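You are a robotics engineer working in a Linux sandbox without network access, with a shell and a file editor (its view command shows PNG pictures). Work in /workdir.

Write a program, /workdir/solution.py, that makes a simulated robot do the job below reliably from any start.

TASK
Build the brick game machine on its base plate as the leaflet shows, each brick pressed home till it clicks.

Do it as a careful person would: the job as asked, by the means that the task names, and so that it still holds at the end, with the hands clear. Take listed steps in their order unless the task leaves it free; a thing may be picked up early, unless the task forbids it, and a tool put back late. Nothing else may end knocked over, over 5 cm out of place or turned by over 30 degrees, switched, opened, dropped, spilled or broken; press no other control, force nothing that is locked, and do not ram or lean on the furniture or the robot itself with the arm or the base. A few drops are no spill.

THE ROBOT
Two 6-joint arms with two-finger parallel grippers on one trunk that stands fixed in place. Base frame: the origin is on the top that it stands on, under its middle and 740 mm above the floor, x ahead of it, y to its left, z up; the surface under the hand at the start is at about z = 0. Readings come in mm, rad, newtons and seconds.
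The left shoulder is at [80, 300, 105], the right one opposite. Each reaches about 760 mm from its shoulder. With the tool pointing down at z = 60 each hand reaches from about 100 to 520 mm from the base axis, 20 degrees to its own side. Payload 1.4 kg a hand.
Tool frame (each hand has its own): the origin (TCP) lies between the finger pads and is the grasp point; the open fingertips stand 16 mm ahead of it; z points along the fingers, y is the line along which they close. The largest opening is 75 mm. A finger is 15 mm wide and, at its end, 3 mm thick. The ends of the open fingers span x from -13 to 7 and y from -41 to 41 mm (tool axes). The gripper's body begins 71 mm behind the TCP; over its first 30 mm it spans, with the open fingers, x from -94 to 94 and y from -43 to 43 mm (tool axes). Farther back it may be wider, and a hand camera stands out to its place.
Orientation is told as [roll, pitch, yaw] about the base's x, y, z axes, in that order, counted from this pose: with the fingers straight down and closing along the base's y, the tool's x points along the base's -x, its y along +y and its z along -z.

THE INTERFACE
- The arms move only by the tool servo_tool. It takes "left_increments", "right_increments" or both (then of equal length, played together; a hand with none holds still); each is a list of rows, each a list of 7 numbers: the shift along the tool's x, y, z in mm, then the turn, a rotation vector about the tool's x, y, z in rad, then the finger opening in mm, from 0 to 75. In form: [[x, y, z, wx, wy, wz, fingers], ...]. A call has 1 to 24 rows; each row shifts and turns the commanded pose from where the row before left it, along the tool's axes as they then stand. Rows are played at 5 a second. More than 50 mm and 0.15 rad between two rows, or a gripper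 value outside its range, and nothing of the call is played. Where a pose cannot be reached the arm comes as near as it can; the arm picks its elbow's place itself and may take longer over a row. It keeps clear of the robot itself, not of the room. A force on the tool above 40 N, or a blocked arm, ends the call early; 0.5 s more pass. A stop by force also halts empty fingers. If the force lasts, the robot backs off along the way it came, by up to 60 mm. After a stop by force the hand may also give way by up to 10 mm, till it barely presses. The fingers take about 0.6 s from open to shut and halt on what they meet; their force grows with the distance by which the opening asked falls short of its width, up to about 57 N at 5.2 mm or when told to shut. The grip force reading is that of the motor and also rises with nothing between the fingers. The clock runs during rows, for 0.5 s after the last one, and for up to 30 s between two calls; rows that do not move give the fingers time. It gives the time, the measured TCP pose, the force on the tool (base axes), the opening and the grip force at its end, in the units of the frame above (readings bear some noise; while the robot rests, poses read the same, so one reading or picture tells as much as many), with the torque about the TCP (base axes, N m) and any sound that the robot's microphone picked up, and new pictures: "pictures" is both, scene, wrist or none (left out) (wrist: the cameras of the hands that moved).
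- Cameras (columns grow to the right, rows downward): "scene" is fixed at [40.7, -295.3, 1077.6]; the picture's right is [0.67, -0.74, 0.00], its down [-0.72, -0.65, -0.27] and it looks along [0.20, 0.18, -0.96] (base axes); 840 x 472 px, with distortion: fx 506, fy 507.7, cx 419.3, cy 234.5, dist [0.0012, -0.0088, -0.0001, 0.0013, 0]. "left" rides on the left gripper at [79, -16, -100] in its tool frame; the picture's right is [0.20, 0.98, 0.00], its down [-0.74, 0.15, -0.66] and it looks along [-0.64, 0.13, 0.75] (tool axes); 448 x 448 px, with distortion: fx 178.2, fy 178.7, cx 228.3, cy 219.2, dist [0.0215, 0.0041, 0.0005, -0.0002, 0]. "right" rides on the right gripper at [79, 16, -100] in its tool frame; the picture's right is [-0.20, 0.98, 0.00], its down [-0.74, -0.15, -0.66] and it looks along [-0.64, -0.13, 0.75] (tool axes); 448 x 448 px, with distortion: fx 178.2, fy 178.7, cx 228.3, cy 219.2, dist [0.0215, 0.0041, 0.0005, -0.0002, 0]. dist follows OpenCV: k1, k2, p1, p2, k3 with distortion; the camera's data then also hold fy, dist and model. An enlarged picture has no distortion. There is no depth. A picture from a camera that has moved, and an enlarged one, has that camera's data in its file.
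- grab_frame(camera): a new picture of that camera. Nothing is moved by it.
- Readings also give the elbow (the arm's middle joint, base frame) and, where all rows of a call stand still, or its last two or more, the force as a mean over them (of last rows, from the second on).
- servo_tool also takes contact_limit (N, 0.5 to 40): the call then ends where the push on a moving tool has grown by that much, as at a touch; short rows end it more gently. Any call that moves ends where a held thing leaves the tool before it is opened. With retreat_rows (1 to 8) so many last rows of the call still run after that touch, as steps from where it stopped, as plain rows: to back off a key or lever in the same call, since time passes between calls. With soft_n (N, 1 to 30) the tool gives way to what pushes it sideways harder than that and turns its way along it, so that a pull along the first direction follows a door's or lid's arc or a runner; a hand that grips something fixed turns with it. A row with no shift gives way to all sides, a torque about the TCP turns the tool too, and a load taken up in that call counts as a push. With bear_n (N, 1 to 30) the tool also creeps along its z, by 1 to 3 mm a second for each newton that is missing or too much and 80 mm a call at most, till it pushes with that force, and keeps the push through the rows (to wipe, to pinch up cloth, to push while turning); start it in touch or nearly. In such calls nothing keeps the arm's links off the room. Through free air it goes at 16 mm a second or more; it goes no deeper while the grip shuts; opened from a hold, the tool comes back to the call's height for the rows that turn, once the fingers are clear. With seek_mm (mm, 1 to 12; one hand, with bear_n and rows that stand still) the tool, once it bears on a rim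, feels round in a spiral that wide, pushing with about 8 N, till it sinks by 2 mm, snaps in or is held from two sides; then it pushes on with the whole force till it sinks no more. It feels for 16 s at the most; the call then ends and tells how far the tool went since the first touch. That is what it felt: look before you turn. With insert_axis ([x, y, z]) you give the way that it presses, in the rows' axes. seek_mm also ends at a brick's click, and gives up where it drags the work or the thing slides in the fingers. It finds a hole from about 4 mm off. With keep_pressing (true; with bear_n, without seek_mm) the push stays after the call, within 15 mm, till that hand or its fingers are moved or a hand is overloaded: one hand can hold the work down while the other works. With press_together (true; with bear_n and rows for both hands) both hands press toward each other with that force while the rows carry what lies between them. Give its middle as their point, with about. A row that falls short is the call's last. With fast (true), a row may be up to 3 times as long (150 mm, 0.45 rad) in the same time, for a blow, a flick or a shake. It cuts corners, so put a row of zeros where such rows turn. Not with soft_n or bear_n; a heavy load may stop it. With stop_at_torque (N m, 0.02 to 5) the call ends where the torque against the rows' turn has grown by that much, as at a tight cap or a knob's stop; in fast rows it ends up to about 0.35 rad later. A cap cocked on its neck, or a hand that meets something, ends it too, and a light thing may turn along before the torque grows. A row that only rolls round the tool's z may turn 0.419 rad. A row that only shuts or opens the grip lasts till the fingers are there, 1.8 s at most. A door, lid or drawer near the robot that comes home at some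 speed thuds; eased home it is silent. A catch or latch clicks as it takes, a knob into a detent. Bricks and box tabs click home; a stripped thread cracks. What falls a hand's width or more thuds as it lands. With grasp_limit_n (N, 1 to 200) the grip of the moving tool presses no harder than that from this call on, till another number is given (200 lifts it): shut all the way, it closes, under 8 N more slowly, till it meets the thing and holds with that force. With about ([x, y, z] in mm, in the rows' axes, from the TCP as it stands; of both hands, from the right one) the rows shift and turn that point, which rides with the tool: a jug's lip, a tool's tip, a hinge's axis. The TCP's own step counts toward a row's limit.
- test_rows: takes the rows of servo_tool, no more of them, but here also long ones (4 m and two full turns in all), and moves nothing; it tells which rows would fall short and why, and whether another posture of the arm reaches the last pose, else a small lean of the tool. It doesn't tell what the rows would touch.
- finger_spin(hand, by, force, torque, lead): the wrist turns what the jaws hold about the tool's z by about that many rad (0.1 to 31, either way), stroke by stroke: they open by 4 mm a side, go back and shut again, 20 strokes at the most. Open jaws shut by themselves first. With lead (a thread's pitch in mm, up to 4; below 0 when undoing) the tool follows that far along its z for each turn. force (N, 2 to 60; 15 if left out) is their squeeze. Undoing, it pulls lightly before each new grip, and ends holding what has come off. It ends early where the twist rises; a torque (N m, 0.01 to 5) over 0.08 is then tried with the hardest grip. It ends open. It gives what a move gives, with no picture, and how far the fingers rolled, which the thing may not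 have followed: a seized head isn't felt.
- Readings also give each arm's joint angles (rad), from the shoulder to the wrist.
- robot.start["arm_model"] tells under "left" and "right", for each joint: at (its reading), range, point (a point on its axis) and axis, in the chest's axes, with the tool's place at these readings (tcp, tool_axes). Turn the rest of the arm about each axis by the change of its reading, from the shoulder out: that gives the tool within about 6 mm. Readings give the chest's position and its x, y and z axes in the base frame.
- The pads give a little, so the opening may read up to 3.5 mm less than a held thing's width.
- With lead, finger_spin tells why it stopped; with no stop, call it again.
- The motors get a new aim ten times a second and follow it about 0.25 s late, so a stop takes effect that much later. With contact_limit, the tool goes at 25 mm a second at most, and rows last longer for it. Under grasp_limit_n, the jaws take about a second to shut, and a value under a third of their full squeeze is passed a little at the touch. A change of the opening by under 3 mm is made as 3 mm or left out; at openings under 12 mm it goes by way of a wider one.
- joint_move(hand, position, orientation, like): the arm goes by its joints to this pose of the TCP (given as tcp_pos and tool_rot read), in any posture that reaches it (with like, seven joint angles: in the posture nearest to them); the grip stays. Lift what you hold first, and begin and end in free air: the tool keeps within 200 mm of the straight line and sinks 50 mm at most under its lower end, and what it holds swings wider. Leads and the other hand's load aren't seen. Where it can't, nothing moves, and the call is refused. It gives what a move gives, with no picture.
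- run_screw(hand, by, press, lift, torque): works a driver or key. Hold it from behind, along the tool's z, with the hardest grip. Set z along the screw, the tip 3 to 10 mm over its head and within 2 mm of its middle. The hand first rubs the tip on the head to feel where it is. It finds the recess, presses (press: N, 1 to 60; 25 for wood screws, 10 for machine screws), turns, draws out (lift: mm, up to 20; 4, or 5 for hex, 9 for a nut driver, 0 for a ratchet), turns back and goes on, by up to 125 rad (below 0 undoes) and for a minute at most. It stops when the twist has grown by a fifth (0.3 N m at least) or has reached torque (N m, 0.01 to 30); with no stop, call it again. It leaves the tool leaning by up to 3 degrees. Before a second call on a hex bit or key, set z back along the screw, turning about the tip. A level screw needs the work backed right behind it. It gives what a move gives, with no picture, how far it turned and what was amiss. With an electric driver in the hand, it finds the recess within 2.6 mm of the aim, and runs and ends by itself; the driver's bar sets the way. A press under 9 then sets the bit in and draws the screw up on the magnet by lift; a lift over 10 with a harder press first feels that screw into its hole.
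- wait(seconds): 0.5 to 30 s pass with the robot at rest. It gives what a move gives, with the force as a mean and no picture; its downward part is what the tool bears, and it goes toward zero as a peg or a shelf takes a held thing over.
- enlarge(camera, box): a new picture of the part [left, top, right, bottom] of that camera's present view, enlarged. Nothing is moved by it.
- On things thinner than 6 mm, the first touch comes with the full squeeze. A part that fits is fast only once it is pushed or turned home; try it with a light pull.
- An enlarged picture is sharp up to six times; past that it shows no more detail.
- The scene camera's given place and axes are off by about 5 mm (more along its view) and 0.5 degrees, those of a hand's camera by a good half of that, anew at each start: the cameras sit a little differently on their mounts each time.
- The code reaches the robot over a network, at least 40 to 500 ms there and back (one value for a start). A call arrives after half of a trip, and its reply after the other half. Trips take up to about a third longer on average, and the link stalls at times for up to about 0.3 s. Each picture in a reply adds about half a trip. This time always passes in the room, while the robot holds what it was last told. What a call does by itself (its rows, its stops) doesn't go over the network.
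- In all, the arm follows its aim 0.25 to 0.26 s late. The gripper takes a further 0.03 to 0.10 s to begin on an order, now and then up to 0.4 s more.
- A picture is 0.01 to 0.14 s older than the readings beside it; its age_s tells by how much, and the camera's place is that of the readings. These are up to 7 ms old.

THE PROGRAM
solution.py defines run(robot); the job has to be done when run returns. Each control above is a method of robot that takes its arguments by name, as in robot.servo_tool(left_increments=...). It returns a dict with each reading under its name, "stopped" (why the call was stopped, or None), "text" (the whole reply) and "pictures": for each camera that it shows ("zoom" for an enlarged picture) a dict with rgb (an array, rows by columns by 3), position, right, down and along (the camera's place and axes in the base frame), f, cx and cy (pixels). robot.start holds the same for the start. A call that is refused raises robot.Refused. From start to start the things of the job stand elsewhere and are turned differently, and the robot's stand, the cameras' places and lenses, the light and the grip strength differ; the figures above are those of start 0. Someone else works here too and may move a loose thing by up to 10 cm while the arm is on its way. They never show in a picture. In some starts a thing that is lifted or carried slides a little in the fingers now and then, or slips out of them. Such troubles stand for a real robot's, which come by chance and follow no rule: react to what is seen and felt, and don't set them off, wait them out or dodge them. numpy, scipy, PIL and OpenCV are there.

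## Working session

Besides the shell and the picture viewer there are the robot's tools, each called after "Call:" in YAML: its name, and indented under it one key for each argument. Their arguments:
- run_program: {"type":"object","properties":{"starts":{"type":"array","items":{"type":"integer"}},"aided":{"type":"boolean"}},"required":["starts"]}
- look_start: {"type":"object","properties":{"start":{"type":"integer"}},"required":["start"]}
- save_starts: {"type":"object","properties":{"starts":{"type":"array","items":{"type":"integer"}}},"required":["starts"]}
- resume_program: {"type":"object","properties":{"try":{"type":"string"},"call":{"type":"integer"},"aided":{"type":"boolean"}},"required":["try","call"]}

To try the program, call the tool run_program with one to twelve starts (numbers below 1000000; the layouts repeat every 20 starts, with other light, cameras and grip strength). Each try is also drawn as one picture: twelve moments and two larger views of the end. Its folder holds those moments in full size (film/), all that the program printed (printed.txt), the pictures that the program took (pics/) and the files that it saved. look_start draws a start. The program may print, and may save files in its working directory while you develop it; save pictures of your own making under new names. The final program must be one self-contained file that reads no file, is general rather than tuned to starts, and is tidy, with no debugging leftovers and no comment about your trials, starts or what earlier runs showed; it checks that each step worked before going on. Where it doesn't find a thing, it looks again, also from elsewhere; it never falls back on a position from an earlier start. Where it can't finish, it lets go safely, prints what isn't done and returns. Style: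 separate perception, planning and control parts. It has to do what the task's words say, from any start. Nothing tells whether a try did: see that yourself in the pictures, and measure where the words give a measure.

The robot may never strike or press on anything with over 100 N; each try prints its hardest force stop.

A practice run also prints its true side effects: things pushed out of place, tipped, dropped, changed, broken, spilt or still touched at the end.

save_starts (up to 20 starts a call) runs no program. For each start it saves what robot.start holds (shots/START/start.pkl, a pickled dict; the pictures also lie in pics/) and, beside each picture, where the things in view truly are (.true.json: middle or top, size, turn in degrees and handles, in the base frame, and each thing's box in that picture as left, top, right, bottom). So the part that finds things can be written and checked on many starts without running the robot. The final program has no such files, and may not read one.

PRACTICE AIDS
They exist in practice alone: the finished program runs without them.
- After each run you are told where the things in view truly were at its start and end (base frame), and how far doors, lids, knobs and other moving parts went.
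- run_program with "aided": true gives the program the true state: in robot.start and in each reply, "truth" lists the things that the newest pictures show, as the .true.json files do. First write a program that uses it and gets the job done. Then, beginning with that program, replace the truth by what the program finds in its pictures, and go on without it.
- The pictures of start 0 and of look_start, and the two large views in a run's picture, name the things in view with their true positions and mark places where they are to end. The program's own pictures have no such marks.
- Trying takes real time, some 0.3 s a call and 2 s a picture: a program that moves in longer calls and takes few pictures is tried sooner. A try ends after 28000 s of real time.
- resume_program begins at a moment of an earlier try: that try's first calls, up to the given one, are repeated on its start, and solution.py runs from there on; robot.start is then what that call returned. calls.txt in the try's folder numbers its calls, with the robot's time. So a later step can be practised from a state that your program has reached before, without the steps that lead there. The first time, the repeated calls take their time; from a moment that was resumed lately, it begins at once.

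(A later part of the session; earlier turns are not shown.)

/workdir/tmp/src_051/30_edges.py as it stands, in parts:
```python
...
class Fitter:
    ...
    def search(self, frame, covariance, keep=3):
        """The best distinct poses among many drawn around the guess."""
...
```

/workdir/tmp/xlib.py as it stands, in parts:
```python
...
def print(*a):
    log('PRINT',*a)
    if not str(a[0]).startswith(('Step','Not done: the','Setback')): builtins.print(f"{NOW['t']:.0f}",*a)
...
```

Call:
run_program:
  starts: [1100,1102,1111,1115,1119,1200,1202,1211,1215,1213,1214,1216]

```text
start 1100: the program ran to its end; ended at 1828 s after 1453 calls; force stops 0; side effects: none; picture: runs/067_start1100/film.png
truly, at the start (base frame, mm): grey base plate middle [312.0, -235.0, 14.0], turned -80.0 degrees; purple two-by-four brick middle [379.0, 136.0, 21.0], turned 146.0 degrees; purple two-by-four brick middle [501.0, 166.0, 21.0], turned -173.0 degrees; black two-by-two brick middle [336.0, -119.0, 21.0], turned 75.0 degrees; purple two-by-four brick middle [506.0, 18.0, 21.0], turned 79.0 degrees; purple one-by-two brick middle [89.0, -455.0, 12.0], turned 110.0 degrees; purple two-by-four brick middle [486.0, -87.0, 21.0], turned -148.0 degrees; purple two-by-four brick middle [216.0, 164.0, 17.0], turned -91.0 degrees; purple one-by-four brick middle [229.0, -538.0, 21.0], turned 55.0 degrees; teal two-by-four sloped brick middle [368.0, -458.0, 21.0], turned 128.0 degrees; black two-by-four building plate middle [387.0, -106.0, 14.0], turned -88.0 degrees; red round brick middle [211.0, 17.0, 8.0], turned 88.0 degrees; white one-by-two building plate middle [156.0, -57.0, 5.0], turned -43.0 degrees; teal two-by-four brick middle [371.0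, -546.0, 21.0], turned -122.0 degrees; purple one-by-four brick middle [261.0, -129.0, 21.0], turned 0.0 degrees; yellow two-by-four brick middle [474.0, -476.0, 21.0], turned 86.0 degrees
truly, at the end (base frame, mm): grey base plate middle [323.0, -229.0, 14.0], turned -80.0 degrees; purple two-by-four brick middle [338.0, -226.0, 46.0], turned 100.0 degrees; purple two-by-four brick middle [325.0, -245.0, 66.0], turned -170.0 degrees; black two-by-two brick middle [307.0, -232.0, 46.0], turned 10.0 degrees; purple two-by-four brick middle [320.0, -213.0, 66.0], turned -170.0 degrees; purple one-by-two brick middle [311.0, -255.0, 46.0], turned 10.0 degrees; teal two-by-four sloped brick middle [323.0, -229.0, 85.0], turned -170.0 degrees; black two-by-four building plate middle [291.0, -235.0, 78.0], turned -80.0 degrees; red round brick middle [279.0, -212.0, 91.0], turned -145.0 degrees; white one-by-two building plate middle [286.0, -252.0, 85.0], turned -80.0 degrees; teal two-by-four brick middle [339.0, -226.0, 104.0], turned -80.0 degrees; yellow two-by-four brick middle [323.0, -229.0, 123.0], turned 100.0 degrees; purple two-by-four building plate middle [339.0, -226.0, 136.0], turned 100.0 degrees; beige project board middle [376.0, -216.0, 5.0], turned -90.0 degrees
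built 17 t 1828 cpu 290

start 1102: the program ran to its end; ended at 1782 s after 1318 calls; force stops 0; side effects: none; picture: runs/067_start1102/film.png
truly, at the start (base frame, mm): grey base plate middle [340.0, -116.0, 14.0], turned -88.0 degrees; purple two-by-four brick middle [438.0, 128.0, 21.0], turned 87.0 degrees; purple two-by-four brick middle [443.0, 301.0, 18.0], turned 143.0 degrees; black two-by-two brick middle [330.0, -11.0, 21.0], turned 81.0 degrees; purple two-by-four brick middle [264.0, 306.0, 12.0], turned -3.0 degrees; purple one-by-two brick middle [303.0, -430.0, 21.0], turned -151.0 degrees; purple one-by-two brick middle [173.0, -194.0, 12.0], turned 88.0 degrees; purple two-by-four brick middle [457.0, -51.0, 21.0], turned -81.0 degrees; purple two-by-four brick middle [334.0, 63.0, 21.0], turned -70.0 degrees; purple one-by-four brick middle [177.0, -380.0, 12.0], turned -40.0 degrees; teal two-by-four sloped brick middle [457.0, -388.0, 21.0], turned 108.0 degrees; black two-by-four building plate middle [396.0, -223.0, 14.0], turned -54.0 degrees; red round brick middle [100.0, 133.0, 12.0], turned -161.0 degrees; white one-by-two building plate middle [270.0, -219.0, 14.0], turned 167.0 degrees; teal two-by-four brick middle [340.0, -363.0, 21.0], turned 89.0 degrees; purple one-by-four brick middle [262.0, 21.0, 21.0], turned -29.0 degrees
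truly, at the end (base frame, mm): grey base plate middle [346.0, -115.0, 14.0], turned -89.0 degrees; purple two-by-four brick middle [362.0, -115.0, 46.0], turned 91.0 degrees; purple two-by-four brick middle [347.0, -131.0, 66.0], turned 1.0 degrees; black two-by-two brick middle [330.0, -115.0, 46.0], turned 1.0 degrees; purple two-by-four brick middle [346.0, -99.0, 66.0], turned -179.0 degrees; purple one-by-two brick middle [330.0, -91.0, 46.0], turned 1.0 degrees; purple one-by-two brick middle [331.0, -139.0, 46.0], turned -179.0 degrees; purple two-by-four brick middle [362.0, -115.0, 27.0], turned -89.0 degrees; purple two-by-four brick middle [330.0, -115.0, 27.0], turned -89.0 degrees; purple one-by-four brick middle [370.0, -115.0, 123.0], turned -89.0 degrees; teal two-by-four sloped brick middle [346.0, -115.0, 85.0], turned -179.0 degrees; black two-by-four building plate middle [314.0, -115.0, 78.0], turned -89.0 degrees; red round brick middle [306.0, -91.0, 91.0], turned 68.0 degrees; white one-by-two building plate middle [307.0, -132.0, 85.0], turned 91.0 degrees; teal two-by-four brick middle [362.0, -115.0, 104.0], turned -89.0 degrees; purple one-by-four brick middle [370.0, -115.0, 85.0], turned 91.0 degrees
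built 17 t 1782 cpu 158

start 1111: the program ran to its end; ended at 1781 s after 1202 calls; force stops 0; side effects: none; picture: runs/067_start1111/film.png
truly, at the start (base frame, mm): grey base plate middle [330.0, -62.0, 14.0], turned 86.0 degrees; purple two-by-four brick middle [445.0, 290.0, 20.0], turned -124.0 degrees; purple two-by-four brick middle [371.0, 275.0, 21.0], turned 90.0 degrees; black two-by-two brick middle [399.0, 34.0, 21.0], turned -59.0 degrees; purple two-by-four brick middle [520.0, 167.0, 21.0], turned 84.0 degrees; purple one-by-two brick middle [288.0, -460.0, 21.0], turned 150.0 degrees; purple one-by-two brick middle [199.0, -23.0, 8.0], turned -92.0 degrees; purple two-by-four brick middle [481.0, 71.0, 21.0], turned -3.0 degrees; purple two-by-four brick middle [427.0, 190.0, 21.0], turned -37.0 degrees; purple one-by-four brick middle [96.0, -459.0, 12.0], turned 2.0 degrees; teal two-by-four sloped brick middle [313.0, -387.0, 21.0], turned -174.0 degrees; black two-by-four building plate middle [335.0, -201.0, 14.0], turned 65.0 degrees; red round brick middle [187.0, -228.0, 12.0], turned -60.0 degrees; white one-by-two building plate middle [218.0, 132.0, 12.0], turned 170.0 degrees; teal two-by-four brick middle [488.0, -348.0, 21.0], turned 131.0 degrees; purple one-by-four brick middle [230.0, 214.0, 21.0], turned 118.0 degrees
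truly, at the end (base frame, mm): grey base plate middle [334.0, -62.0, 14.0], turned 87.0 degrees; purple two-by-four brick middle [335.0, -46.0, 66.0], turned 178.0 degrees; purple two-by-four brick middle [318.0, -62.0, 27.0], turned 87.0 degrees; purple two-by-four brick middle [333.0, -78.0, 66.0], turned -3.0 degrees; purple one-by-two brick middle [317.0, -86.0, 46.0], turned -2.0 degrees; purple two-by-four brick middle [350.0, -63.0, 46.0], turned -93.0 degrees; purple two-by-four brick middle [350.0, -63.0, 27.0], turned -93.0 degrees; purple one-by-four brick middle [358.0, -63.0, 85.0], turned 87.0 degrees; teal two-by-four sloped brick middle [334.0, -62.0, 85.0], turned 177.0 degrees; black two-by-four building plate middle [302.0, -61.0, 78.0], turned 88.0 degrees; red round brick middle [295.0, -37.0, 91.0], turned 6.0 degrees; white one-by-two building plate middle [293.0, -77.0, 85.0], turned 87.0 degrees; teal two-by-four brick middle [350.0, -63.0, 104.0], turned -93.0 degrees; purple one-by-four brick middle [358.0, -63.0, 123.0], turned 87.0 degrees; yellow two-by-four brick middle [334.0, -62.0, 123.0], turned -93.0 degrees; purple two-by-four building plate middle [350.0, -63.0, 136.0], turned 87.0 degrees
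built 17 t 1781 cpu 164

start 1115: the program ran to its end; ended at 1581 s after 1240 calls; force stops 0; side effects: none; picture: runs/067_start1115/film.png
truly, at the start (base frame, mm): grey base plate middle [349.0, 38.0, 14.0], turned 94.0 degrees; purple two-by-four brick middle [529.0, 269.0, 20.0], turned -13.0 degrees; purple two-by-four brick middle [385.0, 379.0, 21.0], turned -17.0 degrees; black two-by-two brick middle [372.0, 125.0, 21.0], turned 55.0 degrees; purple two-by-four brick middle [383.0, 282.0, 21.0], turned 41.0 degrees; purple one-by-two brick middle [288.0, -392.0, 21.0], turned 28.0 degrees; purple one-by-two brick middle [156.0, 140.0, 12.0], turned -151.0 degrees; purple two-by-four brick middle [460.0, -23.0, 21.0], turned -61.0 degrees; purple two-by-four brick middle [398.0, 186.0, 21.0], turned -167.0 degrees; purple one-by-four brick middle [228.0, -357.0, 21.0], turned -99.0 degrees; teal two-by-four sloped brick middle [317.0, -291.0, 21.0], turned -5.0 degrees; black two-by-four building plate middle [360.0, -176.0, 14.0], turned -143.0 degrees; red round brick middle [141.0, 232.0, 12.0], turned -72.0 degrees; white one-by-two building plate middle [187.0, 0.0, 5.0], turned -112.0 degrees; teal two-by-four brick middle [370.0, -258.0, 21.0], turned -80.0 degrees; purple one-by-four brick middle [217.0, 193.0, 19.0], turned 22.0 degrees
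truly, at the end (base frame, mm): grey base plate middle [336.0, 49.0, 14.0], turned 95.0 degrees; purple two-by-four brick middle [337.0, 33.0, 66.0], turned -175.0 degrees; purple two-by-four brick middle [352.0, 51.0, 46.0], turned -85.0 degrees; black two-by-two brick middle [320.0, 48.0, 46.0], turned 5.0 degrees; purple two-by-four brick middle [352.0, 51.0, 27.0], turned -85.0 degrees; purple one-by-two brick middle [318.0, 72.0, 46.0], turned -175.0 degrees; purple two-by-four brick middle [320.0, 48.0, 27.0], turned -85.0 degrees; purple two-by-four brick middle [335.0, 65.0, 66.0], turned -175.0 degrees; purple one-by-four brick middle [360.0, 51.0, 123.0], turned 95.0 degrees; teal two-by-four sloped brick middle [336.0, 49.0, 85.0], turned -175.0 degrees; black two-by-four building plate middle [304.0, 47.0, 78.0], turned -85.0 degrees; red round brick middle [294.0, 70.0, 91.0], turned 163.0 degrees; white one-by-two building plate middle [297.0, 30.0, 85.0], turned -85.0 degrees; teal two-by-four brick middle [352.0, 51.0, 104.0], turned -85.0 degrees; purple one-by-four brick middle [360.0, 51.0, 85.0], turned -85.0 degrees; yellow two-by-four brick middle [336.0, 49.0, 123.0], turned 95.0 degrees
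built 17 t 1581 cpu 169

start 1119: the program ran to its end; ended at 1292 s after 1098 calls; force stops 0; side effects: none; picture: runs/067_start1119/film.png
truly, at the start (base frame, mm): grey base plate middle [366.0, 6.0, 14.0], turned 68.0 degrees; purple two-by-four brick middle [426.0, 350.0, 21.0], turned -15.0 degrees; purple two-by-four brick middle [238.0, 382.0, 21.0], turned 162.0 degrees; black two-by-two brick middle [313.0, 110.0, 21.0], turned 118.0 degrees; purple two-by-four brick middle [500.0, 312.0, 21.0], turned -110.0 degrees; purple one-by-two brick middle [302.0, -390.0, 21.0], turned -2.0 degrees; purple one-by-two brick middle [240.0, 25.0, 21.0], turned 174.0 degrees; purple two-by-four brick middle [508.0, 31.0, 21.0], turned 114.0 degrees; purple two-by-four brick middle [322.0, 204.0, 21.0], turned 92.0 degrees; purple one-by-four brick middle [209.0, -234.0, 12.0], turned -86.0 degrees; teal two-by-four sloped brick middle [319.0, -286.0, 21.0], turned -26.0 degrees; black two-by-four building plate middle [466.0, -260.0, 14.0], turned 15.0 degrees; red round brick middle [114.0, 186.0, 12.0], turned 128.0 degrees; white one-by-two building plate middle [170.0, -126.0, 5.0], turned -71.0 degrees; teal two-by-four brick middle [363.0, -165.0, 21.0], turned -78.0 degrees; purple one-by-four brick middle [239.0, 129.0, 21.0], turned -125.0 degrees
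truly, at the end (base frame, mm): grey base plate middle [369.0, 3.0, 14.0], turned 68.0 degrees; purple two-by-four brick middle [384.0, -3.0, 27.0], turned -112.0 degrees; purple two-by-four brick middle [354.0, 9.0, 27.0], turned 68.0 degrees; black two-by-two brick middle [354.0, 9.0, 46.0], turned 158.0 degrees; purple two-by-four brick middle [375.0, 18.0, 66.0], turned 158.0 degrees; purple one-by-two brick middle [345.0, -13.0, 46.0], turned 158.0 degrees; purple one-by-two brick middle [363.0, 31.0, 46.0], turned 158.0 degrees; purple two-by-four brick middle [363.0, -12.0, 66.0], turned -22.0 degrees; purple two-by-four brick middle [384.0, -3.0, 46.0], turned 68.0 degrees; purple one-by-four brick middle [391.0, -6.0, 123.0], turned -112.0 degrees; teal two-by-four sloped brick middle [369.0, 3.0, 85.0], turned 158.0 degrees; black two-by-four building plate middle [339.0, 15.0, 78.0], turned 68.0 degrees; red round brick middle [341.0, 40.0, 91.0], turned 37.0 degrees; white one-by-two building plate middle [326.0, 3.0, 85.0], turned 68.0 degrees; teal two-by-four brick middle [384.0, -3.0, 104.0], turned -112.0 degrees; purple one-by-four brick middle [391.0, -6.0, 85.0], turned -112.0 degrees
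built 17 t 1292 cpu 136

start 1200: the program ran to its end; ended at 2028 s after 1284 calls; force stops 0; side effects: none; picture: runs/067_start1200/film.png
truly, at the start (base frame, mm): grey base plate middle [312.0, -235.0, 14.0], turned -80.0 degrees; purple two-by-four brick middle [379.0, 136.0, 21.0], turned 146.0 degrees; purple two-by-four brick middle [501.0, 166.0, 21.0], turned -173.0 degrees; black two-by-two brick middle [336.0, -119.0, 21.0], turned 75.0 degrees; purple two-by-four brick middle [506.0, 18.0, 21.0], turned 79.0 degrees; purple one-by-two brick middle [89.0, -455.0, 12.0], turned 110.0 degrees; purple two-by-four brick middle [486.0, -87.0, 21.0], turned -148.0 degrees; purple two-by-four brick middle [216.0, 164.0, 17.0], turned -91.0 degrees; purple one-by-four brick middle [229.0, -538.0, 21.0], turned 55.0 degrees; teal two-by-four sloped brick middle [368.0, -458.0, 21.0], turned 128.0 degrees; black two-by-four building plate middle [387.0, -106.0, 14.0], turned -88.0 degrees; red round brick middle [211.0, 17.0, 8.0], turned 88.0 degrees; white one-by-two building plate middle [156.0, -57.0, 5.0], turned -43.0 degrees; teal two-by-four brick middle [371.0, -546.0, 21.0], turned -122.0 degrees; purple one-by-four brick middle [261.0, -129.0, 21.0], turned 0.0 degrees; yellow two-by-four brick middle [474.0, -476.0, 21.0], turned 86.0 degrees
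truly, at the end (base frame, mm): grey base plate middle [313.0, -232.0, 14.0], turned -80.0 degrees; purple two-by-four brick middle [329.0, -229.0, 46.0], turned 100.0 degrees; purple two-by-four brick middle [316.0, -248.0, 66.0], turned -170.0 degrees; purple two-by-four brick middle [310.0, -216.0, 66.0], turned -170.0 degrees; teal two-by-four sloped brick middle [313.0, -232.0, 85.0], turned -170.0 degrees; black two-by-four building plate middle [281.0, -238.0, 78.0], turned -80.0 degrees; red round brick middle [269.0, -215.0, 91.0], turned 154.0 degrees; white one-by-two building plate middle [276.0, -255.0, 85.0], turned -80.0 degrees; teal two-by-four brick middle [329.0, -229.0, 104.0], turned -80.0 degrees; yellow two-by-four brick middle [313.0, -232.0, 123.0], turned 100.0 degrees; purple two-by-four building plate middle [329.0, -229.0, 136.0], turned 100.0 degrees; beige project board middle [376.0, -217.0, 5.0], turned -90.0 degrees
built 17 t 2028 cpu 231

start 1202: the program ran to its end; ended at 1402 s after 1209 calls; force stops 0; side effects: none; picture: runs/067_start1202/film.png
truly, at the start (base frame, mm): grey base plate middle [340.0, -116.0, 14.0], turned -88.0 degrees; purple two-by-four brick middle [438.0, 128.0, 21.0], turned 87.0 degrees; purple two-by-four brick middle [443.0, 301.0, 18.0], turned 143.0 degrees; black two-by-two brick middle [330.0, -11.0, 21.0], turned 81.0 degrees; purple two-by-four brick middle [264.0, 306.0, 12.0], turned -3.0 degrees; purple one-by-two brick middle [303.0, -430.0, 21.0], turned -151.0 degrees; purple one-by-two brick middle [173.0, -194.0, 12.0], turned 88.0 degrees; purple two-by-four brick middle [457.0, -51.0, 21.0], turned -81.0 degrees; purple two-by-four brick middle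 [334.0, 63.0, 21.0], turned -70.0 degrees; teal two-by-four sloped brick middle [457.0, -388.0, 21.0], turned 108.0 degrees; black two-by-four building plate middle [396.0, -223.0, 14.0], turned -54.0 degrees; red round brick middle [100.0, 133.0, 12.0], turned -161.0 degrees; white one-by-two building plate middle [270.0, -219.0, 14.0], turned 167.0 degrees; teal two-by-four brick middle [340.0, -363.0, 21.0], turned 89.0 degrees; purple one-by-four brick middle [262.0, 21.0, 21.0], turned -29.0 degrees; yellow two-by-four brick middle [317.0, -500.0, 21.0], turned 134.0 degrees
truly, at the end (base frame, mm): grey base plate middle [342.0, -107.0, 14.0], turned -86.0 degrees; purple two-by-four brick middle [358.0, -106.0, 46.0], turned 94.0 degrees; purple two-by-four brick middle [343.0, -123.0, 66.0], turned 4.0 degrees; black two-by-two brick middle [326.0, -108.0, 46.0], turned 94.0 degrees; purple two-by-four brick middle [341.0, -91.0, 66.0], turned -176.0 degrees; purple one-by-two brick middle [324.0, -84.0, 46.0], turned 4.0 degrees; purple one-by-two brick middle [328.0, -132.0, 46.0], turned 5.0 degrees; purple two-by-four brick middle [326.0, -108.0, 27.0], turned -86.0 degrees; purple two-by-four brick middle [358.0, -106.0, 27.0], turned -86.0 degrees; purple one-by-four brick middle [366.0, -105.0, 123.0], turned -86.0 degrees; teal two-by-four sloped brick middle [342.0, -107.0, 85.0], turned -176.0 degrees; black two-by-four building plate middle [310.0, -109.0, 78.0], turned -86.0 degrees; red round brick middle [300.0, -86.0, 91.0], turned 94.0 degrees; white one-by-two building plate middle [303.0, -126.0, 85.0], turned 94.0 degrees; teal two-by-four brick middle [358.0, -106.0, 104.0], turned -86.0 degrees; purple one-by-four brick middle [366.0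, -105.0, 85.0], turned 94.0 degrees
built 17 t 1402 cpu 164

start 1211: the program ran to its end; ended at 1966 s after 1537 calls; force stops 6, the hardest at 91 N; side effects: none; picture: runs/067_start1211/film.png
truly, at the start (base frame, mm): grey base plate middle [330.0, -62.0, 14.0], turned 86.0 degrees; purple two-by-four brick middle [445.0, 290.0, 20.0], turned -124.0 degrees; purple two-by-four brick middle [371.0, 275.0, 21.0], turned 90.0 degrees; black two-by-two brick middle [399.0, 34.0, 21.0], turned -59.0 degrees; purple two-by-four brick middle [520.0, 167.0, 21.0], turned 84.0 degrees; purple one-by-two brick middle [288.0, -460.0, 21.0], turned 150.0 degrees; purple one-by-two brick middle [199.0, -23.0, 8.0], turned -92.0 degrees; purple two-by-four brick middle [481.0, 71.0, 21.0], turned -3.0 degrees; purple two-by-four brick middle [427.0, 190.0, 21.0], turned -37.0 degrees; purple one-by-four brick middle [96.0, -459.0, 12.0], turned 2.0 degrees; teal two-by-four sloped brick middle [313.0, -387.0, 21.0], turned -174.0 degrees; black two-by-four building plate middle [335.0, -201.0, 14.0], turned 65.0 degrees; red round brick middle [187.0, -228.0, 12.0], turned -60.0 degrees; white one-by-two building plate middle [218.0, 132.0, 12.0], turned 170.0 degrees; teal two-by-four brick middle [488.0, -348.0, 21.0], turned 131.0 degrees; purple one-by-four brick middle [230.0, 214.0, 21.0], turned 118.0 degrees
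truly, at the end (base frame, mm): grey base plate middle [85.0, 73.0, 5.0], turned 160.0 degrees; purple two-by-four brick middle [70.0, 78.0, 57.0], turned -110.0 degrees; purple two-by-four brick middle [80.0, 58.0, 18.0], turned 160.0 degrees; black two-by-two brick middle [80.0, 58.0, 37.0], turned -20.0 degrees; purple two-by-four brick middle [100.0, 67.0, 57.0], turned 70.0 degrees; purple one-by-two brick middle [102.0, 49.0, 37.0], turned 70.0 degrees; purple two-by-four brick middle [90.0, 88.0, 37.0], turned -20.0 degrees; purple two-by-four brick middle [90.0, 88.0, 18.0], turned -20.0 degrees; purple one-by-four brick middle [93.0, 95.0, 76.0], turned 160.0 degrees; teal two-by-four sloped brick middle [85.0, 73.0, 76.0], turned -110.0 degrees; black two-by-four building plate middle [143.0, -50.0, 9.0], turned 130.0 degrees; red round brick middle [14.0, 52.0, 8.0], turned 66.0 degrees; white one-by-two building plate middle [161.0, -56.0, 6.0], turned -50.0 degrees; teal two-by-four brick middle [90.0, 88.0, 95.0], turned -20.0 degrees; purple one-by-four brick middle [93.0, 95.0, 114.0], turned 160.0 degrees; yellow two-by-four brick middle [166.0, 11.0, 16.0], turned -142.0 degrees
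1959 direct cause of the following exception:

Traceback (most recent call last):
  File "solution.py", line 2856, in _
    try:o(j)
        ~^^^
  File "solution.py", line 2739, in build
    self.persist(self.advance, [])
    ~~~~~~~~~~~~^^^^^^^^^^^^^^^^^^
  File "solution.py", line 2618, in persist
    if step(*arguments):
       ~~~~^^^^^^^^^^^^
  File "solution.py", line 2662, in advance
    self.secure()
    ~~~~~~~~~~~^^
  File "solution.py", line 2723, in secure
    self.persist(self.press_home, spots_for_loose_part(self.built), self.silent)
    ~~~~~~~~~~~~^^^^^^^^^^^^^^^^^^^^^^^^^^^^^^^^^^^^^^^^^^^^^^^^^^^^^^^^^^^^^^^^
  File "solution.py", line 2622, in persist
    self.recover(isinstance(trouble, ModelMoved))
    ~~~~~~~~~~~~^^^^^^^^^^^^^^^^^^^^^^^^^^^^^^^^^
  File "solution.py", line 2638, in recover
    raise LookupError(trouble) from trouble
LookupError: the model was not found

1959 Giving up: the model was not found
1966 Not confirmed: 1 of the parts gave no click, even when pressed again
built 16 t 1966 cpu 206

start 1215: the program ran to its end; ended at 1522 s after 1193 calls; force stops 0; side effects: none; picture: runs/067_start1215/film.png
truly, at the start (base frame, mm): grey base plate middle [349.0, 38.0, 14.0], turned 94.0 degrees; purple two-by-four brick middle [529.0, 269.0, 20.0], turned -13.0 degrees; purple two-by-four brick middle [385.0, 379.0, 21.0], turned -17.0 degrees; black two-by-two brick middle [372.0, 125.0, 21.0], turned 55.0 degrees; purple two-by-four brick middle [383.0, 282.0, 21.0], turned 41.0 degrees; purple one-by-two brick middle [288.0, -392.0, 21.0], turned 28.0 degrees; purple one-by-two brick middle [156.0, 140.0, 12.0], turned -151.0 degrees; purple two-by-four brick middle [460.0, -23.0, 21.0], turned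 -61.0 degrees; purple two-by-four brick middle [398.0, 186.0, 21.0], turned -167.0 degrees; purple one-by-four brick middle [228.0, -357.0, 21.0], turned -99.0 degrees; teal two-by-four sloped brick middle [317.0, -291.0, 21.0], turned -5.0 degrees; black two-by-four building plate middle [360.0, -176.0, 14.0], turned -143.0 degrees; red round brick middle [141.0, 232.0, 12.0], turned -72.0 degrees; white one-by-two building plate middle [187.0, 0.0, 5.0], turned -112.0 degrees; teal two-by-four brick middle [370.0, -258.0, 21.0], turned -80.0 degrees; purple one-by-four brick middle [217.0, 193.0, 19.0], turned 22.0 degrees
truly, at the end (base frame, mm): grey base plate middle [356.0, 42.0, 14.0], turned 93.0 degrees; purple two-by-four brick middle [357.0, 26.0, 66.0], turned -177.0 degrees; purple two-by-four brick middle [372.0, 42.0, 46.0], turned -87.0 degrees; black two-by-two brick middle [340.0, 41.0, 46.0], turned 3.0 degrees; purple two-by-four brick middle [372.0, 42.0, 27.0], turned -87.0 degrees; purple one-by-two brick middle [339.0, 65.0, 46.0], turned -177.0 degrees; purple two-by-four brick middle [340.0, 41.0, 27.0], turned -87.0 degrees; purple two-by-four brick middle [355.0, 58.0, 66.0], turned -177.0 degrees; purple one-by-four brick middle [380.0, 43.0, 123.0], turned 93.0 degrees; teal two-by-four sloped brick middle [356.0, 42.0, 85.0], turned -177.0 degrees; black two-by-four building plate middle [324.0, 40.0, 78.0], turned -87.0 degrees; red round brick middle [315.0, 64.0, 91.0], turned 163.0 degrees; white one-by-two building plate middle [317.0, 24.0, 85.0], turned -88.0 degrees; teal two-by-four brick middle [372.0, 42.0, 104.0], turned 93.0 degrees; purple one-by-four brick middle [380.0, 43.0, 85.0], turned -87.0 degrees; yellow two-by-four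 brick middle [356.0, 42.0, 123.0], turned 93.0 degrees
built 17 t 1522 cpu 170

start 1213: the program ran to its end; ended at 1858 s after 1328 calls; force stops 0; side effects: none; picture: runs/067_start1213/film.png
truly, at the start (base frame, mm): grey base plate middle [399.0, 40.0, 14.0], turned -32.0 degrees; purple two-by-four brick middle [330.0, 429.0, 21.0], turned -58.0 degrees; purple two-by-four brick middle [394.0, 280.0, 21.0], turned 76.0 degrees; black two-by-two brick middle [325.0, 324.0, 21.0], turned -135.0 degrees; purple two-by-four brick middle [247.0, 432.0, 21.0], turned -155.0 degrees; purple one-by-two brick middle [215.0, -273.0, 17.0], turned -33.0 degrees; purple one-by-two brick middle [205.0, -91.0, 8.0], turned 59.0 degrees; purple two-by-four brick middle [485.0, 227.0, 21.0], turned -4.0 degrees; purple two-by-four brick middle [489.0, 410.0, 21.0], turned -135.0 degrees; purple one-by-four brick middle [235.0, -338.0, 21.0], turned 79.0 degrees; teal two-by-four sloped brick middle [320.0, -214.0, 21.0], turned 0.0 degrees; black two-by-four building plate middle [432.0, -225.0, 14.0], turned 180.0 degrees; red round brick middle [309.0, 197.0, 21.0], turned 166.0 degrees; white one-by-two building plate middle [200.0, 160.0, 5.0], turned 30.0 degrees; teal two-by-four brick middle [321.0, -116.0, 21.0], turned 93.0 degrees; purple one-by-four brick middle [279.0, 153.0, 21.0], turned -22.0 degrees
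truly, at the end (base frame, mm): grey base plate middle [400.0, 41.0, 14.0], turned -33.0 degrees; purple two-by-four brick middle [413.0, 32.0, 46.0], turned -123.0 degrees; purple two-by-four brick middle [413.0, 32.0, 27.0], turned -123.0 degrees; black two-by-two brick middle [387.0, 50.0, 46.0], turned -124.0 degrees; purple two-by-four brick middle [387.0, 50.0, 27.0], turned 57.0 degrees; purple one-by-two brick middle [400.0, 70.0, 46.0], turned -34.0 degrees; purple one-by-two brick middle [373.0, 30.0, 46.0], turned -34.0 degrees; purple two-by-four brick middle [409.0, 54.0, 66.0], turned -33.0 degrees; purple two-by-four brick middle [391.0, 28.0, 66.0], turned 147.0 degrees; purple one-by-four brick middle [420.0, 28.0, 85.0], turned -123.0 degrees; teal two-by-four sloped brick middle [400.0, 41.0, 85.0], turned 147.0 degrees; black two-by-four building plate middle [373.0, 58.0, 78.0], turned -123.0 degrees; red round brick middle [380.0, 83.0, 91.0], turned -136.0 degrees; white one-by-two building plate middle [358.0, 50.0, 85.0], turned 57.0 degrees; teal two-by-four brick middle [413.0, 32.0, 104.0], turned 57.0 degrees; purple one-by-four brick middle [420.0, 28.0, 123.0], turned 57.0 degrees
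built 17 t 1858 cpu 177

start 1214: the program ran to its end; ended at 2245 s after 1482 calls; force stops 0; side effects: none; picture: runs/067_start1214/film.png
truly, at the start (base frame, mm): grey base plate middle [382.0, -222.0, 14.0], turned -18.0 degrees; purple two-by-four brick middle [320.0, 88.0, 21.0], turned 54.0 degrees; purple two-by-four brick middle [382.0, -112.0, 21.0], turned 82.0 degrees; black two-by-two brick middle [395.0, 35.0, 21.0], turned -146.0 degrees; purple two-by-four brick middle [473.0, 82.0, 21.0], turned 143.0 degrees; purple one-by-two brick middle [192.0, -554.0, 12.0], turned 143.0 degrees; purple one-by-two brick middle [218.0, -268.0, 8.0], turned 104.0 degrees; purple two-by-four brick middle [484.0, -18.0, 21.0], turned 118.0 degrees; purple two-by-four brick middle [326.0, -7.0, 21.0], turned 93.0 degrees; purple one-by-four brick middle [99.0, -515.0, 12.0], turned -52.0 degrees; teal two-by-four sloped brick middle [447.0, -551.0, 21.0], turned 9.0 degrees; black two-by-four building plate middle [479.0, -465.0, 14.0], turned 163.0 degrees; red round brick middle [258.0, -155.0, 21.0], turned -152.0 degrees; white one-by-two building plate middle [150.0, -291.0, 5.0], turned 11.0 degrees; teal two-by-four brick middle [395.0, -313.0, 21.0], turned 3.0 degrees; purple one-by-four brick middle [205.0, -24.0, 8.0], turned 84.0 degrees
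truly, at the end (base frame, mm): grey base plate middle [386.0, -215.0, 14.0], turned -18.0 degrees; purple two-by-four brick middle [401.0, -220.0, 46.0], turned 72.0 degrees; purple two-by-four brick middle [371.0, -211.0, 27.0], turned 72.0 degrees; black two-by-two brick middle [371.0, -211.0, 46.0], turned 162.0 degrees; purple two-by-four brick middle [381.0, -231.0, 66.0], turned 162.0 degrees; purple one-by-two brick middle [378.0, -188.0, 46.0], turned -18.0 degrees; purple one-by-two brick middle [363.0, -233.0, 46.0], turned -18.0 degrees; purple two-by-four brick middle [401.0, -220.0, 27.0], turned 72.0 degrees; purple one-by-four brick middle [409.0, -223.0, 85.0], turned 72.0 degrees; teal two-by-four sloped brick middle [386.0, -215.0, 85.0], turned 162.0 degrees; black two-by-four building plate middle [355.0, -206.0, 78.0], turned -108.0 degrees; red round brick middle [355.0, -180.0, 91.0], turned -142.0 degrees; white one-by-two building plate middle [343.0, -218.0, 85.0], turned -107.0 degrees; teal two-by-four brick middle [401.0, -220.0, 104.0], turned 72.0 degrees; purple one-by-four brick middle [409.0, -223.0, 123.0], turned -108.0 degrees; yellow two-by-four brick middle [386.0, -215.0, 123.0], turned -108.0 degrees
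built 17 t 2245 cpu 216

start 1216: the program ran to its end; ended at 2114 s after 1423 calls; force stops 0; side effects: none; picture: runs/067_start1216/film.png
truly, at the start (base frame, mm): grey base plate middle [265.0, -69.0, 14.0], turned -111.0 degrees; purple two-by-four brick middle [398.0, 352.0, 17.0], turned 9.0 degrees; purple two-by-four brick middle [277.0, 342.0, 19.0], turned 125.0 degrees; purple two-by-four brick middle [465.0, 215.0, 21.0], turned -3.0 degrees; purple one-by-two brick middle [211.0, -308.0, 21.0], turned -97.0 degrees; purple one-by-two brick middle [161.0, -268.0, 17.0], turned 149.0 degrees; purple two-by-four brick middle [409.0, 101.0, 21.0], turned 129.0 degrees; purple two-by-four brick middle [272.0, 154.0, 21.0], turned 92.0 degrees; purple one-by-four brick middle [154.0, -437.0, 8.0], turned 78.0 degrees; teal two-by-four sloped brick middle [434.0, -305.0, 21.0], turned 84.0 degrees; black two-by-four building plate middle [286.0, -331.0, 14.0], turned 91.0 degrees; red round brick middle [147.0, 53.0, 8.0], turned 88.0 degrees; white one-by-two building plate middle [165.0, -5.0, 11.0], turned 132.0 degrees; teal two-by-four brick middle [371.0, -404.0, 21.0], turned -123.0 degrees; purple one-by-four brick middle [131.0, 103.0, 12.0], turned 3.0 degrees; yellow two-by-four brick middle [353.0, -194.0, 21.0], turned -41.0 degrees
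truly, at the end (base frame, mm): grey base plate middle [277.0, -60.0, 14.0], turned -114.0 degrees; purple two-by-four brick middle [283.0, -45.0, 66.0], turned 156.0 degrees; purple two-by-four brick middle [270.0, -75.0, 66.0], turned -24.0 degrees; black two-by-two brick middle [262.0, -53.0, 46.0], turned 156.0 degrees; purple two-by-four brick middle [291.0, -67.0, 46.0], turned -114.0 degrees; purple one-by-two brick middle [272.0, -31.0, 46.0], turned 156.0 degrees; purple two-by-four brick middle [291.0, -67.0, 27.0], turned 66.0 degrees; purple two-by-four brick middle [262.0, -53.0, 27.0], turned 66.0 degrees; black two-by-four building plate middle [248.0, -47.0, 78.0], turned 66.0 degrees; red round brick middle [250.0, -22.0, 91.0], turned -161.0 degrees; white one-by-two building plate middle [234.0, -58.0, 85.0], turned -115.0 degrees; yellow two-by-four brick middle [277.0, -60.0, 123.0], turned -114.0 degrees; purple two-by-four building plate middle [292.0, -67.0, 136.0], turned -114.0 degrees; beige project board middle [325.0, -65.0, 5.0], turned -90.0 degrees
built 17 t 2114 cpu 243
```

```bash
cd /workdir; f=runs/067_start1211/dev.txt; n=$(grep -n "PICK #16" $f | head -1 | cut -d: -f1); tail -n +$n $f | grep -v "  found" | sed -e 's/  */ /g' -e 's/\[ /[/g' -e 's/ miss//' | cut -c1-170 | head -90
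```

```text
[1448 c1196 v295] PICK #16 yellow 2x4 brick [374. -476. 21.] y24 t1 s0.94 right own 203 cost 4.8 facing 3 pitch -0.30 studs False skew 0.00 None
[1464 c1209 v298] grasp err [0.29 -0.72 0.71 -0.05 0.41 0.39] pulses 3 s0.71
[1468 c1213 v299] held 62.5 0.68 [-0.15 -0.08 0.74 0.25 0.11 0.26]
[1473 c1215 v300] appro 0 [4.75 6.31 22.48 0.55 -0.51 0.63] 0.80 0.74 F [-3.9 -5.4 -5.1] W [317.4 -71.7 111. ] [-0.3 -0.4] d0.0
[1478 c1220 v301] land 0 [1.39 4.86 7.04 0.35 0.3 0.34] 0.80 0.66 F [-1.6 -2.4 -0.9] W [316.3 -72.1 111.2] [-0.2 -0.5] d-0.0
[1479 c1222 v302] land 0 [-2.05 1.57 5.3 -0.29 -0.54 -0.33] 0.80 0.66 F [0.6 0.3 0.5] W [316.3 -72.1 111.7] [-0.1 -0.4] d-0.0
[1480 c1224 v303] land 0 [0.65 -0.65 9.16 -1.18 -1.57 0.12] 0.80 0.66 F [-0.7 -1. -0.5] W [316.9 -71.5 111.2] [-0.1 -0.5] d0.1
[1482 c1226 v304] land 0 [-0.11 0.09 7.13 -0.84 -1.17 0.2 ] 0.80 0.66 F [1.5 0.7 0.2] W [317.3 -71.7 111.4] [-0.2 -0.4] d0.0
[1484 c1229 v305] land 0 [-0.05 -0.23 3.36 -0.48 -0.67 0.24] 0.79 0.66 F [0.8 -0.8 0.3] W [317.1 -71.9 111.8] [-0.2 -0.4] d0.0
[1487 c1232 v306] push 3.5 [-0.03 -0.26 3.02 -0.43 -0.62 0.2 ] 0.80 0.65 F [-2.1 -2.3 0.8] W [316.9 -72.1 111.1] [-0.1 -0.5] d0.0
[1491 c1235 v307] push 9.0 [-0.02 -0.27 2.54 -0.37 -0.56 0.18] 0.80 0.63 F [-0.5 -0.8 6.2] W [316.3 -72.3 110.3] [-0.1 -0.8] d0.0
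[1493 c1236 v307] HEARD click | ['push', 'press']
[1494 c1238 v308] push 12.0 [0. -0.16 -0.2 0.15 -0.15 0.18] 0.79 0.66 F [0.4 0.3 11.3] W [315.9 -72.1 109.9] [-0.1 -0.9] d-0.0
[1497 c1241 v309] push 15.0 [-0.03 -0.2 -0.23 0.12 -0.1 0.16] 0.79 0.66 F [-1.5 -1.3 13.8] W [315.1 -72.1 109.5] [-0.1 -1.1] d0.0
[1503 c1246 v309] SEATED yellow 2x4 brick
[1503 c1246 v309] PRINT Step 10: the yellow 2x4 brick is on
[1503 c1246 v309] PICK #17 purple 2x4 plate [309. 290. 13.] y138 t12 s0.93 left own 111 cost 13.6 facing 3 pitch -0.60 studs False skew 0.00 None
[1525 c1263 v312] grasp err [2.61 0.57 2.22 -1.21 0.89 -0.04] pulses 5 s0.80
[1529 c1267 v313] held 62.5 0.80 [0.03 -0.95 3.53 -1.32 0.64 -0.49]
[1532 c1269 v314] appro 0 [-4.04 6.78 29.66 1.25 0.25 -0.22] 0.77 0.76 F [-5.8 10.5 -5.7] W [335.6 -72.8 129.4] [0. 0.2] d0.0
[1539 c1276 v315] land 0 [0.39 -2.25 6.98 -0.08 -0.57 0.42] 0.76 0.74 F [-2.1 3.8 -0.4] W [333.8 -73.1 129.7] [-0.1 0. ] d0.0
[1541 c1278 v316] land 0 [1.68 0.93 4.38 0.34 0.08 0.31] 0.72 0.74 F [1.5 -4.3 2.6] W [333.6 -73. 130.2] [0.1 0.1] d-0.1
[1542 c1280 v317] land 0 [-0.59 -0.07 4.94 0.13 0.62 0.27] 0.72 0.73 F [0.9 -1. 0.6] W [333.4 -73. 130.1] [0. 0.] d-0.0
[1543 c1282 v318] land 0 [-0.28 -0.07 5.16 0.05 0.46 -0.1 ] 0.74 0.74 F [-0.6 1.3 -0.8] W [332.8 -73.5 130. ] [-0. 0.1] d-0.0
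[1548 c1287 v319] land 0 [-0.27 -0.11 4.28 0.15 0.38 -0.12] 0.71 0.74 F [0.3 -2.4 2.8] W [332.9 -73.5 129.8] [-0. 0.1] d0.1
[1552 c1290 v320] push 3.5 [0.01 0.02 3.6 0.2 0.29 0.17] 0.72 0.75 F [-3.2 4.6 -1.3] W [332.4 -74.1 129.5] [-0.1 -0. ] d0.1
[1555 c1293 v321] push 17.0 [0.02 -0.03 3.05 0.21 0.24 0.08] 0.70 0.75 F [0.7 -2.2 16.1] W [330.8 -73.1 126.7] [-0.5 -0.6] d0.1
[1558 c1296 v322] push 22.0 [0.04 -0.03 2.91 0.24 0.23 0.2 ] 0.70 0.77 F [0.9 -0.5 21.3] W [329.8 -71.4 123.8] [-1. -1.] d0.1
[1561 c1299 v323] push 27.0 [0.02 -0.04 2.84 0.25 0.17 0.24] 0.70 0.76 F [-3.2 5.8 20.7] W [330.1 -71.2 118.7] [-1.6 -1.4] d-0.1
[1565 c1302 v324] push 32.0 [0.01 -0. 2.75 0.26 0.15 0.26] 0.70 0.77 F [-1.3 1.4 29. ] W [329.9 -70.9 117.7] [-1.7 -1.5] d0.0
[1568 c1305 v325] push 34.0 [0.01 -0.03 2.7 0.24 0.14 0.24] 0.71 0.77 F [-1.5 2.4 31.3] W [329.6 -70.8 117. ] [-1.8 -1.6] d0.0
[1574 c1309 v325] offset [0. 0.] after [-0.4 3.1]
[1574 c1311 v327] obser 0 [-0.43 3.06 4.02 0.31 0.59 0.11] 0.69 0.76 F [4.9 -8. 0.1] W [333. -73.9 130.6] [-0.2 0.1] d2.8
[1574 c1311 v327] land 0 [-0.43 3.06 4.02 0.31 0.59 0.11] 0.69 0.76 F [4.9 -8. 0.1] W [333. -73.9 130.6] [-0.2 0.1] d2.8
[1576 c1313 v328] land 0 [-0.4 3.08 4.04 0.3 0.53 0.06] 0.67 0.76 F [2. -3.8 1.2] W [334.4 -73.6 131.9] [-0.4 0.6] d3.0
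[1577 c1315 v329] land 0 [-0.41 3.07 4.02 0.28 0.53 0.12] 0.70 0.76 F [0. -0.2 -0.8] W [336.8 -72.8 131.7] [-0.7 1.1] d3.1
[1578 c1317 v330] land 0 [-0.4 3.07 4.02 0.26 0.55 0.12] 0.70 0.77 F [1.8 -3.2 -0.2] W [339.5 -72.9 132.9] [-0.9 1.8] d3.1
[1580 c1319 v331] land 0 [-0.41 3.1 4.06 0.26 0.54 0.11] 0.70 0.76 F [0.6 -1.7 0.5] W [341.7 -72.4 133.7] [-1.2 2.4] d3.1
[1581 c1321 v332] land 0 [-0.39 3.1 4.04 0.27 0.54 0.12] 0.72 0.75 F [2.4 -5.3 3.1] W [344.1 -72.9 135.5] [-1.3 3.2] d3.0
[1582 c1323 v333] land 0 [-0.41 3.05 4.01 0.25 0.51 0.17] 0.72 0.77 F [0.7 -2.4 0. ] W [346.2 -71.6 136.1] [-1.9 3.8] d3.0
[1584 c1325 v334] land 0 [-0.44 3.06 4.02 0.29 0.53 0.18] 0.70 0.77 F [2.4 -4.2 1.9] W [347.6 -71.7 137.1] [-2.2 4.3] d3.0
[1585 c1327 v335] land 0 [-0.41 3.09 4.04 0.26 0.56 0.16] 0.71 0.76 F [1.4 -2. 0. ] W [349.9 -70.8 137.9] [-2.6 4.9] d3.1
[1586 c1329 v336] land 0 [-0.41 3.06 4.02 0.28 0.56 0.15] 0.73 0.77 F [0.6 -1. 0.2] W [353.1 -72. 140.2] [-2.8 5.9] d3.0
[1591 c1334 v337] caugh 0 [-0.48 3.13 4.08 0.29 0.59 0.03] 0.69 0.76 F [3.8 -6.9 0.1] W [353.3 -71.1 143.8] [-2.4 6.1] d2.6
[1591 c1334 v337] PRINT Setback: the purple 2x4 plate pushes the model along
[1603 c1340 v337] STOPPED stopped in row 14 (left hand): the force on the tool passed its limit at 43 N (the readings are from after the stop); the commanded pose is now 
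[1603 c1340 v337] PRINT Setback: the left arm was stopped: stopped in row 14 (left hand): the force on the tool passed its limit at 43 N (the readings are from after the 
[1608 c1344 v337] HEARD pop | ['_go', 'follow']
[1608 c1344 v337] STOPPED stopped in row 7 (left hand): the force on the tool passed its limit at 53 N (the readings are from after the stop); the commanded pose is now t
[1608 c1344 v337] PRINT Setback: the left arm was stopped: stopped in row 7 (left hand): the force on the tool passed its limit at 53 N (the readings are from after the s
[1613 c1348 v337] HEARD pop, pop, thud, thud | ['_go', 'follow']
[1613 c1348 v337] STOPPED stopped in row 6 (left hand): the held thing left the tool; the commanded pose is now the measured one ['heard: pop, pop, thud, thud', 'stops so
[1613 c1348 v337] PRINT Setback: the left arm was stopped: stopped in row 6 (left hand): the held thing left the tool; the commanded pose is now the measured one
[1617 c1350 v338] PRINT Setback: the model is not where it was
[1625 c1354 v338] STOPPED stopped in row 13 (left hand): the force on the tool passed its limit at 48 N (the readings are from after the stop); the commanded pose is now 
[1625 c1354 v338] PRINT Setback: the left arm was stopped: stopped in row 13 (left hand): the force on the tool passed its limit at 48 N (the readings are from after the 
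[1630 c1358 v338] STOPPED stopped in row 5 (left hand): the force on the tool passed its limit at 91 N (the readings are from after the stop); the commanded pose is now t
[1630 c1358 v338] PRINT Setback: the left arm was stopped: stopped in row 5 (left hand): the force on the tool passed its limit at 91 N (the readings are from after the s
[1635 c1362 v338] STOPPED stopped in row 5 (left hand): the force on the tool passed its limit at 83 N (the readings are from after the stop); the commanded pose is now t
[1635 c1362 v338] PRINT Setback: the left arm was stopped: stopped in row 5 (left hand): the force on the tool passed its limit at 83 N (the readings are from after the s
[1638 c1364 v339] PRINT Setback: the model is not where it was
[1650 c1371 v339] STOPPED stopped in row 6 (left hand): the force on the tool passed its limit at 40 N (the readings are from after the stop); the commanded pose is now t
[1650 c1371 v339] PRINT Setback: the left arm was stopped: stopped in row 6 (left hand): the force on the tool passed its limit at 40 N (the readings are from after the s
[1666 c1386 v340] look_around
[1706 c1401 v345] find_model
[1832 c1469 v374] PRINT Setback: the model was not found
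[1832 c1469 v374] find_model
[1959 c1535 v402] PRINT direct cause of the following exception:

Traceback (most recent call last):
 File "solution.py", line 2856, in _
 try:o(j)
 ~^^^
 File "solution.py", line 2739, in build
 self.persist(self.advance, [])
 ~~~~~~~~~~~~^^^^^^^^^^^^^^^^^^
 File "solution.py", line 2618, in persist
 if step(*arguments):
 ~~~~^^^^^^^^^^^^
 File "solution.py", line 2662, in advance
 self.secure()
 ~~~~~~~~~~~^^
 File "solution.py", line 2723, in secure
 self.persist(self.press_home, spots_for_loose_part(self.built), self.silent)
 ~~~~~~~~~~~~^^^^^^^^^^^^^^^^^^^^^^^^^^^^^^^^^^^^^^^^^^^^^^^^^^^^^^^^^^^^^^^^
 File "solution.py", line 2622, in persist
 self.recover(isinstance(trouble, ModelMoved))
 ~~~~~~~~~~~~^^^^^^^^^^^^^^^^^^^^^^^^^^^^^^^^^
 File "solution.py", line 2638, in recover
 raise LookupError(trouble) from trouble
```

```bash
cd /workdir; cat > tmp/t101.py <<'EOF'
import re,glob,numpy as np
rx=re.compile(r'\]\s+(\w+) ([\d.]+) miss \[([^\]]*)\] \S+ \S+ F \[([^\]]*)\] W \[([^\]]*)\]')
rows=[]
for f in sorted(glob.glob('/workdir/runs/0[3-9]*/dev.txt')):
    if int(f.split('/')[3][:3])<37: continue
    ev=[];part=0
    for l in open(f):
        m=re.search(r'PICK #(\d+)',l)
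        if m: part=int(m[1]);ev.append(('pick',part))
        m=rx.search(l)
        if m: ev.append((m[1],part,float(m[2]),np.array(m[3].split(),float),np.array(m[5].split(),float)))
        elif ' offset ' in l and 'after' in l: ev.append(('offset',part))
    for i,e in enumerate(ev):
        if e[0]=='offset' and ev[i-1][0]=='push':
            j=i-1
            while ev[j-1][0] in('push','obser'): j-=1
            P=[x for x in ev[j:i] if x[0]=='push']
            k=i+1
            while k<len(ev) and ev[k][0] in('land','obser'):k+=1
            L=[x for x in ev[i+1:k]]
            if not L: continue
            free=max(x[3][2] for x in L)-L[0][3][2]>1 or L[0][3][2]>5.2 or np.ptp([x[3][:2] for x in L],axis=0).max()>.5
            rows.append((P[0][3][2]-P[-1][3][2],f.split('/')[3],e[1],P[-1][2],P[-1][3][2],free,[round(float(x[3][2]),1) for x in L][:5]))
rows.sort(key=lambda r:-r[0])
print(len(rows))
for r in rows[:28]: print('%.2f'%r[0],*r[1:])
print([('%.2f'%r[0],)+r[1:5] for r in rows[28:] if not r[5]][:10])
EOF
python3 tmp/t101.py
```

```text
212
5.49 037_start302 16 27.0 4.07 True [8.4, 8.4, 8.3, 8.3, 7.6]
4.96 037_start302 16 27.0 3.79 True [8.3, 8.3, 11.6, 9.7, 9.6]
2.39 037_start314 16 27.0 6.43 True [9.5, 9.6, 7.2, 7.1, 7.1]
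2.31 037_start312 16 27.0 4.15 True [12.3, 12.3, 7.7, 8.3, 8.6]
2.23 037_start312 16 27.0 4.39 True [10.2, 10.2, 9.4, 6.8, 7.0]
2.22 037_start312 16 27.0 4.73 True [8.4, 8.4, 8.9, 8.6, 7.7]
1.71 037_start311 16 27.0 4.17 True [9.3, 7.6, 7.6, 5.9]
1.65 037_start311 16 27.0 4.19 True [9.7, 9.7, 8.9, 6.7, 6.7]
1.62 037_start311 16 27.0 4.04 True [7.3, 7.3, 7.2, 4.9]
1.31 037_start314 16 27.0 3.85 True [8.2, 8.2, 8.1, 8.1, 8.2]
1.22 037_start301 16 27.0 3.59 False [3.9, 3.9, 3.9, 3.9]
1.19 037_start312 16 27.0 3.83 True [12.1, 12.1, 9.0, 8.0, 8.1]
1.06 037_start315 16 27.0 5.7 True [10.7, 10.7, 10.7, 7.1, 7.1]
1.02 037_start311 16 27.0 3.18 False [3.9, 3.9, 3.8]
0.97 037_start309 12 7.0 4.39 True [11.6, 4.8, 4.8, 4.1]
0.90 067_start1211 17 34.0 2.7 False [4.0, 4.0, 4.0, 4.0, 4.0]
0.79 037_start304 11 27.0 2.47 False [4.1, 4.0, 4.2, 4.2]
0.76 037_start302 16 27.0 3.92 True [8.3, 8.6, 7.4, 7.5, 7.6]
0.75 037_start304 16 27.0 5.7 True [10.9, 8.7, 7.3, 3.3]
0.70 037_start301 16 27.0 3.74 True [8.3, 8.3, 8.3, 5.3]
0.70 037_start311 16 27.0 4.23 True [7.5, 7.3, 7.3, 7.3, 6.0]
0.67 037_start311 16 27.0 3.92 True [9.4, 9.4, 5.6, 6.9, 7.0]
0.64 037_start311 16 27.0 4.12 True [7.1, 6.9, 6.9, 6.9, 4.0]
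0.59 046_start600 2 34.0 2.96 False [4.0, 4.0, 4.1, 4.1]
0.57 037_start302 16 27.0 2.93 True [7.6, 7.6, 7.9, 7.8, 8.2]
0.55 037_start302 16 27.0 8.78 True [13.1, 11.2, 9.9, 9.6, 9.5]
0.54 037_start302 15 27.0 4.06 True [9.1, 9.1, 4.5]
0.53 048_start700 2 34.0 2.92 False [4.0, 4.0, 4.0]
[('0.44', '040_start400', 2, 34.0, np.float64(2.98)), ('0.32', '037_start302', 11, 15.0, np.float64(2.49)), ('0.28', '046_start618', 15, 18.0, np.float64(4.53)), ('0.13', '067_start1200', 11, 15.0, np.float64(3.5))]
```

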